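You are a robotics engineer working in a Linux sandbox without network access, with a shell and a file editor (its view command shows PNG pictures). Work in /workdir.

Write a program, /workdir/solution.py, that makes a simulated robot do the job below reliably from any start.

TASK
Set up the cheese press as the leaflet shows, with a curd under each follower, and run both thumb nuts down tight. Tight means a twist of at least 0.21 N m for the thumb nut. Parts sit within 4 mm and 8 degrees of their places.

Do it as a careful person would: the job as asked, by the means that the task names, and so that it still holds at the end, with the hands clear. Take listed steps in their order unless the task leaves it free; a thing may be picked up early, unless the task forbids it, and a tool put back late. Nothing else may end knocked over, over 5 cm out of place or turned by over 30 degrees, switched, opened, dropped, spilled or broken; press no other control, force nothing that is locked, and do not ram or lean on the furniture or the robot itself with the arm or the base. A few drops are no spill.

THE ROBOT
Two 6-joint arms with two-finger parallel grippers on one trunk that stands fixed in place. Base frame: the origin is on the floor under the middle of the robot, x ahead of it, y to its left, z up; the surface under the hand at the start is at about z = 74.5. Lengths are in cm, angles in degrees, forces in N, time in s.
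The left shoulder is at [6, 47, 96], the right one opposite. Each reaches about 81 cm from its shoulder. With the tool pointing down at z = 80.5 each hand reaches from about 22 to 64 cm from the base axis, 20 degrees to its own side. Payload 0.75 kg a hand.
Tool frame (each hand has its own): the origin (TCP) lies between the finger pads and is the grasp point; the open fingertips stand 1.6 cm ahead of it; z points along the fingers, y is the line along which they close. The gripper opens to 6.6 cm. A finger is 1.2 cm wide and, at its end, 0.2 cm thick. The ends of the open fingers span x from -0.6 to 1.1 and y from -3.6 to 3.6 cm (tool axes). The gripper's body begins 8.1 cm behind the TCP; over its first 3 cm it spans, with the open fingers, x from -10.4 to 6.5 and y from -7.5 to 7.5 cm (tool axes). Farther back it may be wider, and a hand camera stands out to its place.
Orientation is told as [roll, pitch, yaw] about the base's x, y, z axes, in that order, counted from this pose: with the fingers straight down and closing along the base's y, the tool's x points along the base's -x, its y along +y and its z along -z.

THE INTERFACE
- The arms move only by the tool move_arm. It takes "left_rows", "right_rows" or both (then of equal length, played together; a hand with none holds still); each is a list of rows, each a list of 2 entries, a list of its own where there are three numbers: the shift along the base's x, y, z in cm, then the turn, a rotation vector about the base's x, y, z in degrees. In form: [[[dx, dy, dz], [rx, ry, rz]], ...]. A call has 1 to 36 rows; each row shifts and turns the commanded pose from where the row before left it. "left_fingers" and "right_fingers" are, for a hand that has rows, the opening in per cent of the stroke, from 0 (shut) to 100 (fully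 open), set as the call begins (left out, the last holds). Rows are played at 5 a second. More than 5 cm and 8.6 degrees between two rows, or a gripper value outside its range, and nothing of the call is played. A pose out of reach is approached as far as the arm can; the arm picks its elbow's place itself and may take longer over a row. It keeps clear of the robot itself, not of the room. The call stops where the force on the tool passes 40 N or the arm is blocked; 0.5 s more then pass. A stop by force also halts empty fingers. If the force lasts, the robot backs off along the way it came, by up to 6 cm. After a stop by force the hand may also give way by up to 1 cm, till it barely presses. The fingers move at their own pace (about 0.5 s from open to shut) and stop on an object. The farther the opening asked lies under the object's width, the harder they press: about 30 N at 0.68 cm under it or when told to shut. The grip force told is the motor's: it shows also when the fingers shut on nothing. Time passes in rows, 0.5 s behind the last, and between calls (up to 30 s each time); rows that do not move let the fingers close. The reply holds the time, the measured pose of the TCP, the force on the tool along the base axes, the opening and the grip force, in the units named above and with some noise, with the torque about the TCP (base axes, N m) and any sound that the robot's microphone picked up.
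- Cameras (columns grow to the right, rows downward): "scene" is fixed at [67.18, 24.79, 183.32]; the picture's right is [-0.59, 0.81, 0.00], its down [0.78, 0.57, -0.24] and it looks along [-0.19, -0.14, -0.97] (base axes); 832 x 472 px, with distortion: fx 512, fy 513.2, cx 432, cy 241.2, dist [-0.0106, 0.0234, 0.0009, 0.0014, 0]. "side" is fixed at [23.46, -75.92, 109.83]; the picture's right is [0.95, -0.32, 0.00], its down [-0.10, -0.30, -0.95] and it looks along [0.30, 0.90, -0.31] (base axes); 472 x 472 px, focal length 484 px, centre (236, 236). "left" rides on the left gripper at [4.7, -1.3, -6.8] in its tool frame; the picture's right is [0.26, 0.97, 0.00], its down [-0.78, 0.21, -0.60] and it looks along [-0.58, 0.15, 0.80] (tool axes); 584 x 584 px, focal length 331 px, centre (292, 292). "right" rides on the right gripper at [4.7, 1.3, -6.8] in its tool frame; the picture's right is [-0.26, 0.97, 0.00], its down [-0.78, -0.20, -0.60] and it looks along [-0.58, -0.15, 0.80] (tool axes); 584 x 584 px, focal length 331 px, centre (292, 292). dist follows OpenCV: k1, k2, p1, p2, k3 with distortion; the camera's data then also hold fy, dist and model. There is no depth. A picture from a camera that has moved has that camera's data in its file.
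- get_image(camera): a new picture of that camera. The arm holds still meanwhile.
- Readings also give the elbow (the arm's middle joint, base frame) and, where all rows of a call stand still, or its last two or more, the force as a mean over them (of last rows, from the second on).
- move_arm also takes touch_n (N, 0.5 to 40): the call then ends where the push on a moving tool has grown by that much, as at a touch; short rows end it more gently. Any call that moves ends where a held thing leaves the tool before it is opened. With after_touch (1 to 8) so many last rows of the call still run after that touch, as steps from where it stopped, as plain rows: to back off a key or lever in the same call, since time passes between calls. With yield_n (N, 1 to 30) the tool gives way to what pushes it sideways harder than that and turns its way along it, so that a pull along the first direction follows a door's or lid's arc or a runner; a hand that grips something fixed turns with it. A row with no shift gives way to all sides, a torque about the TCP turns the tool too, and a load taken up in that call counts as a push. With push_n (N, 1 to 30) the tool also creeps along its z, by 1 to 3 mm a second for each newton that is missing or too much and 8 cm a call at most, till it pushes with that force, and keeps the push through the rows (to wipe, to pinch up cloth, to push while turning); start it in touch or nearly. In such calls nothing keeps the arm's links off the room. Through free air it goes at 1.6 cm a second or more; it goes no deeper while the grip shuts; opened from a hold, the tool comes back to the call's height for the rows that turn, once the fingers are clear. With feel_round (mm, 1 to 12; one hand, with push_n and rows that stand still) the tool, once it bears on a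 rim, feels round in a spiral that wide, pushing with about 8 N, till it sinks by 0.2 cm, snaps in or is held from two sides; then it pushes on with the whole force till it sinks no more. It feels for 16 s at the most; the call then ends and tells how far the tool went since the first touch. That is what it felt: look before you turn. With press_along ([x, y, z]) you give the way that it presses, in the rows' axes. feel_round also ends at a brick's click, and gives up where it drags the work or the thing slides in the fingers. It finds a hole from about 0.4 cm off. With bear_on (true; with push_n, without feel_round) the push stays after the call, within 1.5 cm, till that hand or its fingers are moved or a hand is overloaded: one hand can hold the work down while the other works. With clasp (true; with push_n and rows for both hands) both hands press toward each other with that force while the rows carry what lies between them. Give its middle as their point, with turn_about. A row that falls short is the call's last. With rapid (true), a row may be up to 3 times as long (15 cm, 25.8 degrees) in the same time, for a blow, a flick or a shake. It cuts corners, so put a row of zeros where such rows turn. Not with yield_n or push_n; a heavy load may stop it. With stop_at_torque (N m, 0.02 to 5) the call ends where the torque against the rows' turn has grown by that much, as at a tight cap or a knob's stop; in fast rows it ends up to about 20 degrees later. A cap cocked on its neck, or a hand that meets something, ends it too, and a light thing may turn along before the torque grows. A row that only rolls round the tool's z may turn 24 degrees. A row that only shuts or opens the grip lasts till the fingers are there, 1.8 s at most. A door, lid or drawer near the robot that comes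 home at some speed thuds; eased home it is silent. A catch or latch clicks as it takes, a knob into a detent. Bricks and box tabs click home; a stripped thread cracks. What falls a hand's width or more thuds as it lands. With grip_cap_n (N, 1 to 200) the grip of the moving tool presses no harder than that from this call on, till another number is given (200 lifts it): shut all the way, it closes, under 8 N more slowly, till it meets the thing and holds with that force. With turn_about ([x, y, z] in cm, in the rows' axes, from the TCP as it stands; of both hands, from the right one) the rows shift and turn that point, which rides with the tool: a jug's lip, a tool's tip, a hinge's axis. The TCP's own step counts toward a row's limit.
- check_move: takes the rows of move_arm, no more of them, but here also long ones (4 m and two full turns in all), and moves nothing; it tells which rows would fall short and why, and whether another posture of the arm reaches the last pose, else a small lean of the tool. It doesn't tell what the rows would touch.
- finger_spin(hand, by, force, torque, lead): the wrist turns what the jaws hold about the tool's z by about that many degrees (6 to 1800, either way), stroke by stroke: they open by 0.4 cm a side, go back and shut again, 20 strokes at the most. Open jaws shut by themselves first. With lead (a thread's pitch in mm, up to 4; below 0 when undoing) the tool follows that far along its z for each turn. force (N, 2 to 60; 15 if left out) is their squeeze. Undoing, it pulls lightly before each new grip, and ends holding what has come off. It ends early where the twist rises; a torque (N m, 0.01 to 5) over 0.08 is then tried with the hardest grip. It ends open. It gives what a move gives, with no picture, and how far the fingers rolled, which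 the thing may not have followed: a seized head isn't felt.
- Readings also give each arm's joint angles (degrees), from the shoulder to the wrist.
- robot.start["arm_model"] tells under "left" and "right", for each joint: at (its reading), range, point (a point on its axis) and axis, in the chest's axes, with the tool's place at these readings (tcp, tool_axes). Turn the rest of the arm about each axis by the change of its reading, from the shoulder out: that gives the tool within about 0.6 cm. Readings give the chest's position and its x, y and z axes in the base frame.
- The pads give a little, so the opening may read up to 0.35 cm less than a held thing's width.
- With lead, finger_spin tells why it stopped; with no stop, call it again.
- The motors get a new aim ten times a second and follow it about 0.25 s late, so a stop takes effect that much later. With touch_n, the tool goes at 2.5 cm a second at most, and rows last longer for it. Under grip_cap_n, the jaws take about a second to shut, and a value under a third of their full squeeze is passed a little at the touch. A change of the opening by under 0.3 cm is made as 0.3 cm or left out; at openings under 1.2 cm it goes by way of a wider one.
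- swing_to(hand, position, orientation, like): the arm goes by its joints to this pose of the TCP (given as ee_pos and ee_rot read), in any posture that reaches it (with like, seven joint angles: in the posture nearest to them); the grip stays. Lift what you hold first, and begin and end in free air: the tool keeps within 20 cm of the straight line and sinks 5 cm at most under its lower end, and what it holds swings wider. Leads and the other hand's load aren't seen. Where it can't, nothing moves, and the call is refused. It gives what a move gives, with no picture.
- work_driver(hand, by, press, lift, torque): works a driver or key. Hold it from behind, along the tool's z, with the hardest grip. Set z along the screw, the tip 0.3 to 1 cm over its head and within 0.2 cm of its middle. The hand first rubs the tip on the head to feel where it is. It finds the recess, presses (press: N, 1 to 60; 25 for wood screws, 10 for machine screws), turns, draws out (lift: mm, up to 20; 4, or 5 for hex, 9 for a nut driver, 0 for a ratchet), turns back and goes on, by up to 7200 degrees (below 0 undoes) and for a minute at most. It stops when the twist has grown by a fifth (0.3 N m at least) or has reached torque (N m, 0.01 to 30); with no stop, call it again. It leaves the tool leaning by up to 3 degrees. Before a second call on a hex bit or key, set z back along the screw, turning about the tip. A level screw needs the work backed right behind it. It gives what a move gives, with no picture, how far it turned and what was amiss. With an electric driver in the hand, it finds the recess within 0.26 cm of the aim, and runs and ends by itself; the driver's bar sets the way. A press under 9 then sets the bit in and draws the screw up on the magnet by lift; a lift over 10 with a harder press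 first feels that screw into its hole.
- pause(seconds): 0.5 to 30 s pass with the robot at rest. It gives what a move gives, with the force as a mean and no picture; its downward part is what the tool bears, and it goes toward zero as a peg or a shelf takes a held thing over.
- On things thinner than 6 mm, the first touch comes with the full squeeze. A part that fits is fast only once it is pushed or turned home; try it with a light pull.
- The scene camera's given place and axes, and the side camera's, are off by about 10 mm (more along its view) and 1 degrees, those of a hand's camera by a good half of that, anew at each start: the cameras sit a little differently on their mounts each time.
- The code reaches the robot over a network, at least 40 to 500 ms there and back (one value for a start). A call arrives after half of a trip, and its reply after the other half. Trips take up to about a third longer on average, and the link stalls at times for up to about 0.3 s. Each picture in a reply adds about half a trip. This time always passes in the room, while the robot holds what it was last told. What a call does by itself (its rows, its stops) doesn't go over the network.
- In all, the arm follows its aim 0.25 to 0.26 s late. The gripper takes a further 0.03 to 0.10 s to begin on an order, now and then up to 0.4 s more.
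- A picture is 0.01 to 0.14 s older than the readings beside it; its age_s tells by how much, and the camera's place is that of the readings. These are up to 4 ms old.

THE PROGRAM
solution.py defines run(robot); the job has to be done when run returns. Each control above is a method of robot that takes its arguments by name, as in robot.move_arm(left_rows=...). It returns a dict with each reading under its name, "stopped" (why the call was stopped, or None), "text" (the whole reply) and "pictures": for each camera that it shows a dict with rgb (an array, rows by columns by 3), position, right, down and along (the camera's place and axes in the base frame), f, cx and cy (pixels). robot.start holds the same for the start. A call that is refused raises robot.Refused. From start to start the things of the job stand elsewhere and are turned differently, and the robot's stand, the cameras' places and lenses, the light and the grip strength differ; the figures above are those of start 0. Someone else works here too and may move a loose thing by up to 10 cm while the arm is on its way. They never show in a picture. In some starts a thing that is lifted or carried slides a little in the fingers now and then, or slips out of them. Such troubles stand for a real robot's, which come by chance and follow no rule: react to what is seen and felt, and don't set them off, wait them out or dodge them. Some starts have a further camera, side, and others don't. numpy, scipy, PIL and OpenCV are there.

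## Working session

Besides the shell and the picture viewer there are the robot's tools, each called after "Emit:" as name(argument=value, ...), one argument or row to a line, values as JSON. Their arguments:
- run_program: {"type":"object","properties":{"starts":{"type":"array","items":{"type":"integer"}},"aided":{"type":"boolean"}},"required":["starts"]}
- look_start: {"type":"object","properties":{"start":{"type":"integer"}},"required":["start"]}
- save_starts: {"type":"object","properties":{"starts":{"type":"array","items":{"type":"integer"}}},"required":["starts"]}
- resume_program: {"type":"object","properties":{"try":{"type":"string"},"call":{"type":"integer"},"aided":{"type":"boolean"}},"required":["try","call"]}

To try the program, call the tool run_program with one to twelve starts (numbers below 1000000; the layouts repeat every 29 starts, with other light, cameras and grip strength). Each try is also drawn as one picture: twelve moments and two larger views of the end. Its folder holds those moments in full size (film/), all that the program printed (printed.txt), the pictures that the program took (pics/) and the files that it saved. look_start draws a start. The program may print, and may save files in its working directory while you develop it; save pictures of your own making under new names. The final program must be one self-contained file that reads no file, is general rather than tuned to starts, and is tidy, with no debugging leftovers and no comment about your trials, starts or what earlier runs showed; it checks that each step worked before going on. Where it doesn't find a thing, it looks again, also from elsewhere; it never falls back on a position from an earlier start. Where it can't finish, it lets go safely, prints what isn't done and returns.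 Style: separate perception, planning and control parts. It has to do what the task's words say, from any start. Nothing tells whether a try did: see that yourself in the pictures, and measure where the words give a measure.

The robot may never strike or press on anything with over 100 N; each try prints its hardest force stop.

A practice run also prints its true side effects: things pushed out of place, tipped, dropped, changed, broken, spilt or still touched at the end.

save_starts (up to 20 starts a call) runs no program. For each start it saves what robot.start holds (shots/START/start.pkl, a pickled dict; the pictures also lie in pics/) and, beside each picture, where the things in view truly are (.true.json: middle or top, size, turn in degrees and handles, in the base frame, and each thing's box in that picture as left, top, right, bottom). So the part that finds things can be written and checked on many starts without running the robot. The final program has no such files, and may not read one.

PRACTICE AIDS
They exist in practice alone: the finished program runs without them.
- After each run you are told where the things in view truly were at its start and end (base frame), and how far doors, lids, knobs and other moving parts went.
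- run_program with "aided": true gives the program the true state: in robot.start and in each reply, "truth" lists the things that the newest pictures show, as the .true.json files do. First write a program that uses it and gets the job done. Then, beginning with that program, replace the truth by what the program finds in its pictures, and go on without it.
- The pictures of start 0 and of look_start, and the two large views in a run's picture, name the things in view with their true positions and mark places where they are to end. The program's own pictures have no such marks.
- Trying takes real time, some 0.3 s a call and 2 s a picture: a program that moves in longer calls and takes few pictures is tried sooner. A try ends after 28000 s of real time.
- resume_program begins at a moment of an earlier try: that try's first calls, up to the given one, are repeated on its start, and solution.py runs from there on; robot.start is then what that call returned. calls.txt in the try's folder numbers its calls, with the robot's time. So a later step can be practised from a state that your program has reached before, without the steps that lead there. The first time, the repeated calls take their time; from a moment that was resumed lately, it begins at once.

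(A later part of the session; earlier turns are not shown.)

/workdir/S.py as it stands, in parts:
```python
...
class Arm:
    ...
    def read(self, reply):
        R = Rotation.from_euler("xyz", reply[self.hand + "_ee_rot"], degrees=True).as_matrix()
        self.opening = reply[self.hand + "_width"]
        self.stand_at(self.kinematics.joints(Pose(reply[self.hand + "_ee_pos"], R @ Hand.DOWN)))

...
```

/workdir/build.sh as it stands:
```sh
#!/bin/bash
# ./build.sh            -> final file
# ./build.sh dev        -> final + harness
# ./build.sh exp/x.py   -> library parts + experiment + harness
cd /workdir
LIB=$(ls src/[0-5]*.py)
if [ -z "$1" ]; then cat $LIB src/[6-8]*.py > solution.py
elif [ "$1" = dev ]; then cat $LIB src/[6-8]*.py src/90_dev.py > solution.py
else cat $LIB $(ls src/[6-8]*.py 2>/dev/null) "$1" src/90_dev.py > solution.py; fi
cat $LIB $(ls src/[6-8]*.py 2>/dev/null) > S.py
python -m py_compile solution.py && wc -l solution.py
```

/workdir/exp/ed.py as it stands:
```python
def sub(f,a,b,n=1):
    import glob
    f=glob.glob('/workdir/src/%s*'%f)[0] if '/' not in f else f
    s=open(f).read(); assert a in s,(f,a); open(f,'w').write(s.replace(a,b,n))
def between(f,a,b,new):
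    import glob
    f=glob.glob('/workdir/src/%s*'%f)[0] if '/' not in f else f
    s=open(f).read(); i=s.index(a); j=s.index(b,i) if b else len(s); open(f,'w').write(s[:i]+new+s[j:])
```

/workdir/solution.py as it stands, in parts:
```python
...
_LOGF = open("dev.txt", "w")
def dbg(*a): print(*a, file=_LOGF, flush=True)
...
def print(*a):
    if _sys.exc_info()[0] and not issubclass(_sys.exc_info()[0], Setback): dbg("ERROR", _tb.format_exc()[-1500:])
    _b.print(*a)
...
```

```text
    def dbg(*a): print(*a, file=_LOGF, flush=True)
                 ~~~~~^^^^^^^^^^^^^^^^^^^^^^^^^^^^
TypeError: print() got an unexpected keyword argument 'file'

start 49: the program crashed; ended at 58 s after 27 calls; force stops 0; side effects: none; picture: runs/034_start49/film.png
truly, at the start (base frame, cm): cheese press base middle [45.0, 2.4, 83.3], turned 10.0 degrees; whey pan middle [61.0, 34.0, 76.3], turned -90.0 degrees; cheese mold middle [54.0, 49.7, 78.1], turned -99.0 degrees; cheese curd middle [55.5, -15.5, 77.5], turned -90.0 degrees; follower middle [46.2, -20.8, 77.7], turned -57.0 degrees; cheese mold middle [49.7, 38.3, 78.5], turned -1.0 degrees; cheese curd middle [55.5, -24.5, 77.5], turned -90.0 degrees; follower middle [36.8, -18.1, 77.2], turned -44.0 degrees; press bar middle [63.8, -24.0, 77.1], turned -90.0 degrees; press spring middle [66.9, 21.9, 77.0], turned 162.0 degrees; press spring middle [36.2, 19.3, 76.0], turned -158.0 degrees; thumb nut middle [59.0, -38.2, 75.9], turned -9.0 degrees; thumb nut middle [38.6, -33.6, 75.8], turned 101.0 degrees; second cheese press parts board middle [53.5, -24.0, 75.4], turned -90.0 degrees
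truly, at the end (base frame, cm): cheese press base middle [45.0, 2.4, 83.3], turned 10.0 degrees; whey pan middle [61.0, 34.0, 76.3], turned -90.0 degrees; cheese mold middle [54.0, 49.7, 78.1], turned -99.0 degrees; cheese curd middle [55.5, -15.5, 77.5], turned -90.0 degrees; follower middle [46.2, -20.8, 77.7], turned -57.0 degrees; cheese mold middle [49.7, 38.3, 78.5], turned -1.0 degrees; cheese curd middle [55.5, -24.5, 77.5], turned -90.0 degrees; follower middle [36.8, -18.1, 77.2], turned -44.0 degrees; press bar middle [63.8, -24.0, 77.1], turned -90.0 degrees; press spring middle [66.9, 21.9, 77.0], turned 162.0 degrees; press spring middle [36.2, 19.3, 76.0], turned -158.0 degrees; thumb nut middle [59.0, -38.2, 75.9], turned -9.0 degrees; thumb nut middle [38.6, -33.6, 75.8], turned 101.0 degrees; first cheese press parts board middle [53.5, 34.0, 75.6], turned -90.0 degrees; second cheese press parts board middle [53.5, -24.0, 75.4], turned -90.0 degrees
y
    self.rig.play({arm: arm.through([arm.told, arm.eye.told_joints(pose)], 3.6) for arm, pose in zip(arms, poses)})
    ~~~~~~~~~~~~~^^^^^^^^^^^^^^^^^^^^^^^^^^^^^^^^^^^^^^^^^^^^^^^^^^^^^^^^^^^^^^^^^^^^^^^^^^^^^^^^^^^^^^^^^^^^^^^^^^
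  File "solution.py", line 2369, in g
    if after: after(r, memo, *a, **k)
              ~~~~~^^^^^^^^^^^^^^^^^^
  File "solution.py", line 2389, in _play_after
    if not free or norm(arm.tool.p - t.p) > 0.45: dbg("    play %s %s rows %d free %s at %s off %s F %s" % (_tag(), arm.hand, len(path), free, arm.tool.p, arm.tool.p - t.p, rig.reply.get(arm.hand + "_contact_force")))
                                                  ~~~^^^^^^^^^^^^^^^^^^^^^^^^^^^^^^^^^^^^^^^^^^^^^^^^^^^^^^^^^^^^^^^^^^^^^^^^^^^^^^^^^^^^^^^^^^^^^^^^^^^^^^^^^^^^^^^^^^^^^^^^^^^^^^^^^^^^^^^^^^^^^^^^^^^^^^^^^^^^^^^^^^^^
  File "solution.py", line 2332, in dbg
    def dbg(*a): print(*a, file=_LOGF, flush=True)
                 ~~~~~^^^^^^^^^^^^^^^^^^^^^^^^^^^^
TypeError: print() got an unexpected keyword argument 'file'

During handling of the above exception, another exception occurred:

Traceback (most recent call last):
  File "solution.py", line 2435, in run
    except Exception: dbg("\n".join(l for l in _tb.format_exc().splitlines() if "File" in l and " in g" not in l or not l.startswith(" "))); print(_tb.format_exc().splitlines()[-1])
                      ~~~^^^^^^^^^^^^^^^^^^^^^^^^^^^^^^^^^^^^^^^^^^^^^^^^^^^^^^^^^^^^^^^^^^^^^^^^^^^^^^^^^^^^^^^^^^^^^^^^^^^^^^^^^^^^^^^^^^
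  File "solution.py", line 2332, in dbg
    def dbg(*a): print(*a, file=_LOGF, flush=True)
                 ~~~~~^^^^^^^^^^^^^^^^^^^^^^^^^^^^
TypeError: print() got an unexpected keyword argument 'file'

During handling of the above exception, another exception occurred:

Traceback (most recent call last):
  File "solution.py", line 2437, in run
    dbg("real s", round(_time.time() - t0), "cpu", round(_time.process_time()), "sim", SPY.time, "pics", SPY.pics)
    ~~~^^^^^^^^^^^^^^^^^^^^^^^^^^^^^^^^^^^^^^^^^^^^^^^^^^^^^^^^^^^^^^^^^^^^^^^^^^^^^^^^^^^^^^^^^^^^^^^^^^^^^^^^^^^
  File "solution.py", line 2332, in dbg
    def dbg(*a): print(*a, file=_LOGF, flush=True)
                 ~~~~~^^^^^^^^^^^^^^^^^^^^^^^^^^^^
TypeError: print() got an unexpected keyword argument 'file'

start 50: the program crashed; ended at 88 s after 41 calls; force stops 0; side effects: none; picture: runs/034_start50/film.png
truly, at the start (base frame, cm): cheese press base middle [46.9, 6.8, 83.3], turned 36.0 degrees; whey pan middle [63.8, 37.8, 76.3], turned 83.0 degrees; cheese mold middle [49.5, 47.9, 78.5], turned -66.0 degrees; cheese curd middle [53.1, -10.8, 77.5], turned -25.0 degrees; follower middle [45.5, -15.5, 77.7], turned -90.0 degrees; cheese mold middle [50.3, 32.9, 78.5], turned -91.0 degrees; cheese curd middle [55.5, -24.5, 77.5], turned -90.0 degrees; follower middle [43.7, -23.2, 77.7], turned 7.0 degrees; press bar middle [63.8, -24.0, 77.1], turned -90.0 degrees; press spring middle [48.7, 24.9, 77.0], turned 124.0 degrees; press spring middle [36.7, 27.4, 76.0], turned 161.0 degrees; thumb nut middle [50.2, -38.7, 75.5], turned -171.0 degrees; thumb nut middle [41.4, -29.8, 76.3], turned -164.0 degrees; second cheese press parts board middle [53.5, -24.0, 75.4],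 turned -90.0 degrees; first cheese press parts board middle [53.8, 34.4, 75.6], turned -91.0 degrees
truly, at the end (base frame, cm): cheese press base middle [46.9, 6.8, 83.3], turned 36.0 degrees; whey pan middle [63.8, 37.8, 76.3], turned 83.0 degrees; cheese mold middle [49.5, 47.9, 78.5], turned -66.0 degrees; cheese curd middle [53.1, -10.8, 77.5], turned -25.0 degrees; follower middle [45.5, -15.5, 77.7], turned -90.0 degrees; cheese mold middle [50.3, 32.9, 78.5], turned -91.0 degrees; cheese curd middle [55.5, -24.5, 77.5], turned -90.0 degrees; follower middle [43.7, -23.2, 77.7], turned 7.0 degrees; press bar middle [63.8, -24.0, 77.1], turned -90.0 degrees; press spring middle [48.7, 24.9, 77.0], turned 124.0 degrees; press spring middle [36.7, 27.4, 76.0], turned 161.0 degrees; thumb nut middle [50.2, -38.7, 75.5], turned -171.0 degrees; thumb nut middle [41.4, -29.8, 76.3], turned -164.0 degrees; second cheese press parts board middle [53.5, -24.0, 75.4], turned -90.0 degrees; first cheese press parts board middle [53.8, 34.4, 75.6], turned -91.0 degrees; cheese press leaflet middle [79.9, 6.0, 87.8], turned -90.0 degrees
~^^^^^^^^^^^^^^^^^^^^^^^^^^^^^^^^^^^^^^^^^^^^^^^^^^^^^^^^^^^^^^^^^
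  File "solution.py", line 2430, in <lambda>
    _main = _G.get("experiment", lambda job: job.do())
                                             ~~~~~~^^
  File "solution.py", line 2302, in do
    self.get_bearings()
    ~~~~~~~~~~~~~~~~~^^
  File "solution.py", line 2368, in g
    r = f(*a, **k)
  File "solution.py", line 2227, in get_bearings
    if calibrate(views) > 60:
       ~~~~~~~~~^^^^^^^
  File "solution.py", line 2369, in g
    if after: after(r, memo, *a, **k)
              ~~~~~^^^^^^^^^^^^^^^^^^
  File "solution.py", line 2401, in <lambda>
    _wrap(_G, "calibrate", lambda r, m, views: (dbg("calibrate", r), _dump([_light(v) for v in views], "survey_%d.pkl" % len(SPY.log))))
                                                ~~~^^^^^^^^^^^^^^^^
  File "solution.py", line 2332, in dbg
    def dbg(*a): print(*a, file=_LOGF, flush=True)
                 ~~~~~^^^^^^^^^^^^^^^^^^^^^^^^^^^^
TypeError: print() got an unexpected keyword argument 'file'

During handling of the above exception, another exception occurred:

Traceback (most recent call last):
  File "solution.py", line 2435, in run
    except Exception: dbg("\n".join(l for l in _tb.format_exc().splitlines() if "File" in l and " in g" not in l or not l.startswith(" "))); print(_tb.format_exc().splitlines()[-1])
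                      ~~~^^^^^^^^^^^^^^^^^^^^^^^^^^^^^^^^^^^^^^^^^^^^^^^^^^^^^^^^^^^^^^^^^^^^^^^^^^^^^^^^^^^^^^^^^^^^^^^^^^^^^^^^^^^^^^^^^^
  File "solution.py", line 2332, in dbg
    def dbg(*a): print(*a, file=_LOGF, flush=True)
                 ~~~~~^^^^^^^^^^^^^^^^^^^^^^^^^^^^
TypeError: print() got an unexpected keyword argument 'file'

During handling of the above exception, another exception occurred:

Traceback (most recent call last):
  File "solution.py", line 2437, in run
    dbg("real s", round(_time.time() - t0), "cpu", round(_time.process_time()), "sim", SPY.time, "pics", SPY.pics)
    ~~~^^^^^^^^^^^^^^^^^^^^^^^^^^^^^^^^^^^^^^^^^^^^^^^^^^^^^^^^^^^^^^^^^^^^^^^^^^^^^^^^^^^^^^^^^^^^^^^^^^^^^^^^^^^
  File "solution.py", line 2332, in dbg
    def dbg(*a): print(*a, file=_LOGF, flush=True)
                 ~~~~~^^^^^^^^^^^^^^^^^^^^^^^^^^^^
TypeError: print() got an unexpected keyword argument 'file'

start 53: the program crashed; ended at 80 s after 41 calls; force stops 0; side effects: none; picture: runs/034_start53/film.png
truly, at the start (base frame, cm): cheese press base middle [47.7, 4.2, 83.3], turned 30.0 degrees; whey pan middle [61.0, 34.0, 76.3], turned -90.0 degrees; cheese mold middle [50.3, 45.8, 78.5], turned 125.0 degrees; cheese curd middle [50.0, -35.7, 77.5], turned 102.0 degrees; follower middle [47.1, -12.8, 77.7], turned -71.0 degrees; cheese mold middle [48.8, 36.1, 78.5], turned -178.0 degrees; cheese curd middle [55.5, -24.5, 77.5], turned -90.0 degrees; follower middle [36.0, -19.5, 76.7], turned 129.0 degrees; press bar middle [63.8, -24.0, 77.1], turned -90.0 degrees; press spring middle [59.6, 49.8, 75.4], turned 3.0 degrees; press spring middle [36.7, 27.9, 76.0], turned 49.0 degrees; thumb nut middle [49.5, -25.4, 76.3], turned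 -173.0 degrees; thumb nut middle [36.8, -26.8, 75.3], turned 21.0 degrees; first cheese press parts board middle [53.5, 34.0, 75.6], turned -90.0 degrees; second cheese press parts board middle [53.5, -24.0, 75.4], turned -90.0 degrees
truly, at the end (base frame, cm): cheese press base middle [47.7, 4.2, 83.3], turned 30.0 degrees; whey pan middle [61.0, 34.0, 76.3], turned -90.0 degrees; cheese mold middle [50.3, 45.8, 78.5], turned 125.0 degrees; cheese curd middle [50.0, -35.7, 77.5], turned 102.0 degrees; follower middle [47.1, -12.8, 77.7], turned -71.0 degrees; cheese mold middle [48.8, 36.1, 78.5], turned -178.0 degrees; cheese curd middle [55.5, -24.5, 77.5], turned -90.0 degrees; follower middle [36.0, -19.5, 76.7], turned 129.0 degrees; press bar middle [63.8, -24.0, 77.1], turned -90.0 degrees; press spring middle [59.6, 49.8, 75.4], turned 3.0 degrees; press spring middle [36.7, 27.9, 76.0], turned 49.0 degrees; thumb nut middle [49.5, -25.4, 76.3], turned -173.0 degrees; thumb nut middle [36.8, -26.8, 75.3], turned 21.0 degrees; second cheese press parts board middle [53.5, -24.0, 75.4], turned -90.0 degrees; first cheese press parts board middle [53.5, 34.0, 75.6], turned -90.0 degrees; cheese press leaflet middle [79.5, 4.0, 87.8], turned -91.0 degrees
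~^^^^^^^^^^^^^^^^^^^^^^^^^^^^^^^^^^^^^^^^^^^^^^^^^^^^^^^^^^^^^^^^^
  File "solution.py", line 2430, in <lambda>
    _main = _G.get("experiment", lambda job: job.do())
                                             ~~~~~~^^
  File "solution.py", line 2302, in do
    self.get_bearings()
    ~~~~~~~~~~~~~~~~~^^
  File "solution.py", line 2368, in g
    r = f(*a, **k)
  File "solution.py", line 2227, in get_bearings
    if calibrate(views) > 60:
       ~~~~~~~~~^^^^^^^
  File "solution.py", line 2369, in g
    if after: after(r, memo, *a, **k)
              ~~~~~^^^^^^^^^^^^^^^^^^
  File "solution.py", line 2401, in <lambda>
    _wrap(_G, "calibrate", lambda r, m, views: (dbg("calibrate", r), _dump([_light(v) for v in views], "survey_%d.pkl" % len(SPY.log))))
                                                ~~~^^^^^^^^^^^^^^^^
  File "solution.py", line 2332, in dbg
    def dbg(*a): print(*a, file=_LOGF, flush=True)
                 ~~~~~^^^^^^^^^^^^^^^^^^^^^^^^^^^^
TypeError: print() got an unexpected keyword argument 'file'

During handling of the above exception, another exception occurred:

Traceback (most recent call last):
  File "solution.py", line 2435, in run
    except Exception: dbg("\n".join(l for l in _tb.format_exc().splitlines() if "File" in l and " in g" not in l or not l.startswith(" "))); print(_tb.format_exc().splitlines()[-1])
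                      ~~~^^^^^^^^^^^^^^^^^^^^^^^^^^^^^^^^^^^^^^^^^^^^^^^^^^^^^^^^^^^^^^^^^^^^^^^^^^^^^^^^^^^^^^^^^^^^^^^^^^^^^^^^^^^^^^^^^^
  File "solution.py", line 2332, in dbg
    def dbg(*a): print(*a, file=_LOGF, flush=True)
                 ~~~~~^^^^^^^^^^^^^^^^^^^^^^^^^^^^
TypeError: print() got an unexpected keyword argument 'file'

During handling of the above exception, another exception occurred:

Traceback (most recent call last):
  File "solution.py", line 2437, in run
    dbg("real s", round(_time.time() - t0), "cpu", round(_time.process_time()), "sim", SPY.time, "pics", SPY.pics)
    ~~~^^^^^^^^^^^^^^^^^^^^^^^^^^^^^^^^^^^^^^^^^^^^^^^^^^^^^^^^^^^^^^^^^^^^^^^^^^^^^^^^^^^^^^^^^^^^^^^^^^^^^^^^^^^
  File "solution.py", line 2332, in dbg
    def dbg(*a): print(*a, file=_LOGF, flush=True)
                 ~~~~~^^^^^^^^^^^^^^^^^^^^^^^^^^^^
TypeError: print() got an unexpected keyword argument 'file'

start 57: the program crashed; ended at 17 s after 9 calls; force stops 0; side effects: none; picture: runs/034_start57/film.png
truly, at the start (base frame, cm): cheese press base middle [51.5, 0.4, 83.3], turned -1.0 degrees; whey pan middle [66.3, 35.7, 76.3], turned -101.0 degrees; cheese mold middle [52.5, 40.8, 78.5], turned -92.0 degrees; cheese curd middle [52.6, -23.7, 77.5], turned 8.0 degrees; follower middle [44.2, -27.2, 77.7], turned 69.0 degrees; cheese mold middle [48.3, 26.0, 78.5], turned -161.0 degrees; cheese curd middle [50.2, -37.9, 77.5], turned -40.0 degrees; follower middle [34.9, -26.8, 76.7], turned -55.0 degrees; press bar middle [62.5, -28.1, 77.1], turned -86.0 degrees; press spring middle [60.6, 22.6, 77.0], turned -154.0 degrees; press spring middle [47.0, 16.8, 77.0], turned 36.0 degrees; thumb nut middle [58.8, -39.6, 76.3], turned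 -175.0 degrees; thumb nut middle [41.1, -42.8, 76.3], turned -116.0 degrees; second cheese press parts board middle [52.2, -28.8, 75.4], turned -86.0 degrees
truly, at the end (base frame, cm): cheese press base middle [51.5, 0.4, 83.3], turned -1.0 degrees; whey pan middle [66.3, 35.7, 76.3], turned -101.0 degrees; cheese mold middle [52.5, 40.8, 78.5], turned -92.0 degrees; cheese curd middle [52.6, -23.7, 77.5], turned 8.0 degrees; follower middle [44.2, -27.2, 77.7], turned 69.0 degrees; cheese mold middle [48.3, 26.0, 78.5], turned -161.0 degrees; cheese curd middle [50.2, -37.9, 77.5], turned -40.0 degrees; follower middle [34.9, -26.8, 76.7], turned -55.0 degrees; press bar middle [62.5, -28.1, 77.1], turned -86.0 degrees; press spring middle [60.6, 22.6, 77.0], turned -154.0 degrees; press spring middle [47.0, 16.8, 77.0], turned 36.0 degrees; thumb nut middle [58.8, -39.6, 76.3], turned -175.0 degrees; thumb nut middle [41.1, -42.8, 76.3], turned -116.0 degrees; second cheese press parts board middle [52.2, -28.8, 75.4], turned -86.0 degrees; first cheese press parts board middle [53.7, 29.6, 75.6], turned -91.0 degrees
y
    self.rig.play({arm: arm.through([arm.told, arm.eye.told_joints(pose)], 3.6) for arm, pose in zip(arms, poses)})
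    ~~~~~~~~~~~~~^^^^^^^^^^^^^^^^^^^^^^^^^^^^^^^^^^^^^^^^^^^^^^^^^^^^^^^^^^^^^^^^^^^^^^^^^^^^^^^^^^^^^^^^^^^^^^^^^^
  File "solution.py", line 2369, in g
    if after: after(r, memo, *a, **k)
              ~~~~~^^^^^^^^^^^^^^^^^^
  File "solution.py", line 2389, in _play_after
    if not free or norm(arm.tool.p - t.p) > 0.45: dbg("    play %s %s rows %d free %s at %s off %s F %s" % (_tag(), arm.hand, len(path), free, arm.tool.p, arm.tool.p - t.p, rig.reply.get(arm.hand + "_contact_force")))
                                                  ~~~^^^^^^^^^^^^^^^^^^^^^^^^^^^^^^^^^^^^^^^^^^^^^^^^^^^^^^^^^^^^^^^^^^^^^^^^^^^^^^^^^^^^^^^^^^^^^^^^^^^^^^^^^^^^^^^^^^^^^^^^^^^^^^^^^^^^^^^^^^^^^^^^^^^^^^^^^^^^^^^^^^^^
  File "solution.py", line 2332, in dbg
    def dbg(*a): print(*a, file=_LOGF, flush=True)
                 ~~~~~^^^^^^^^^^^^^^^^^^^^^^^^^^^^
TypeError: print() got an unexpected keyword argument 'file'

During handling of the above exception, another exception occurred:

Traceback (most recent call last):
  File "solution.py", line 2435, in run
    except Exception: dbg("\n".join(l for l in _tb.format_exc().splitlines() if "File" in l and " in g" not in l or not l.startswith(" "))); print(_tb.format_exc().splitlines()[-1])
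                      ~~~^^^^^^^^^^^^^^^^^^^^^^^^^^^^^^^^^^^^^^^^^^^^^^^^^^^^^^^^^^^^^^^^^^^^^^^^^^^^^^^^^^^^^^^^^^^^^^^^^^^^^^^^^^^^^^^^^^
  File "solution.py", line 2332, in dbg
    def dbg(*a): print(*a, file=_LOGF, flush=True)
                 ~~~~~^^^^^^^^^^^^^^^^^^^^^^^^^^^^
TypeError: print() got an unexpected keyword argument 'file'

During handling of the above exception, another exception occurred:

Traceback (most recent call last):
  File "solution.py", line 2437, in run
    dbg("real s", round(_time.time() - t0), "cpu", round(_time.process_time()), "sim", SPY.time, "pics", SPY.pics)
    ~~~^^^^^^^^^^^^^^^^^^^^^^^^^^^^^^^^^^^^^^^^^^^^^^^^^^^^^^^^^^^^^^^^^^^^^^^^^^^^^^^^^^^^^^^^^^^^^^^^^^^^^^^^^^^
  File "solution.py", line 2332, in dbg
    def dbg(*a): print(*a, file=_LOGF, flush=True)
                 ~~~~~^^^^^^^^^^^^^^^^^^^^^^^^^^^^
TypeError: print() got an unexpected keyword argument 'file'
```

```bash
cd /workdir && export OMP_NUM_THREADS=1 && PYTHONPATH=exp python - <<'E'
from ed import *
sub('90','def dbg(*a): print(*a, file=_LOGF, flush=True)','def dbg(*a): _LOGF.write(" ".join(map(str, a)) + "\\n"); _LOGF.flush()')
E
./build.sh dev && mkdir -p /tmp/smoke && cd /tmp/smoke && python - <<'E'
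import runpy
g=runpy.run_path('/workdir/solution.py')
g['dbg']('hello',1,[2]); g['print']('x')
try: raise ValueError('a')
except ValueError: g['print']('y')
print(open('dev.txt').read())
E
cd /workdir; rm -rf runs/034_*; python -m pyflakes S.py 2>&1 | head; df -h /workdir | tail -1
```

```text
2439 solution.py
x
y
hello 1 [2]
ERROR Traceback (most recent call last):
  File "<stdin>", line 4, in <module>
ValueError: a


python3.13: No module named pyflakes
/dev/vda        252G  9.4G   72G  12% /
```

```bash
cd /workdir && cat > exp/lint.py <<'E'
import ast,sys,builtins,symtable,collections
src=open(sys.argv[1] if sys.argv[1:] else '/workdir/S.py').read()
t=ast.parse(src); st=symtable.symtable(src,'s','exec')
top={s.get_name() for s in st.get_symbols() if s.is_assigned() or s.is_imported() or s.is_namespace()}
def walk(x):
    for s in x.get_symbols():
        if s.is_global() and s.is_referenced() and s.get_name() not in top and not hasattr(builtins,s.get_name()): print('undefined',s.get_name(),'in',x.get_name())
    for c in x.get_children(): walk(c)
walk(st)
used=collections.Counter()
for n in ast.walk(t):
    if isinstance(n,ast.Name) and isinstance(n.ctx,ast.Load): used[n.id]+=1
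    if isinstance(n,ast.Attribute) and isinstance(n.ctx,ast.Load): used[n.attr]+=1
for n in ast.walk(t):
    if isinstance(n,(ast.FunctionDef,ast.ClassDef)) and not used[n.name] and not n.name.startswith('__') and n.name!='run': print('unused def',n.name)
    if isinstance(n,ast.Name) and isinstance(n.ctx,ast.Store) and not used[n.id] and n.id!='_': print('unused name',n.id,n.lineno)
    if isinstance(n,ast.Attribute) and isinstance(n.ctx,ast.Store) and not used[n.attr]: print('unused attr',n.attr,n.lineno)
    if isinstance(n,ast.alias) and not used[(n.asname or n.name).split('.')[0]]: print('unused import',n.name)
    if isinstance(n,ast.FunctionDef):
        names={m.id for m in ast.walk(n) if isinstance(m,ast.Name) and isinstance(m.ctx,ast.Load)}
        for a in n.args.args:
            if a.arg not in names and a.arg not in('self','cls'): print('unused arg',n.name,a.arg)
print('longest',max(map(len,src.splitlines())))
E
python exp/lint.py
```

```text
longest 146
```

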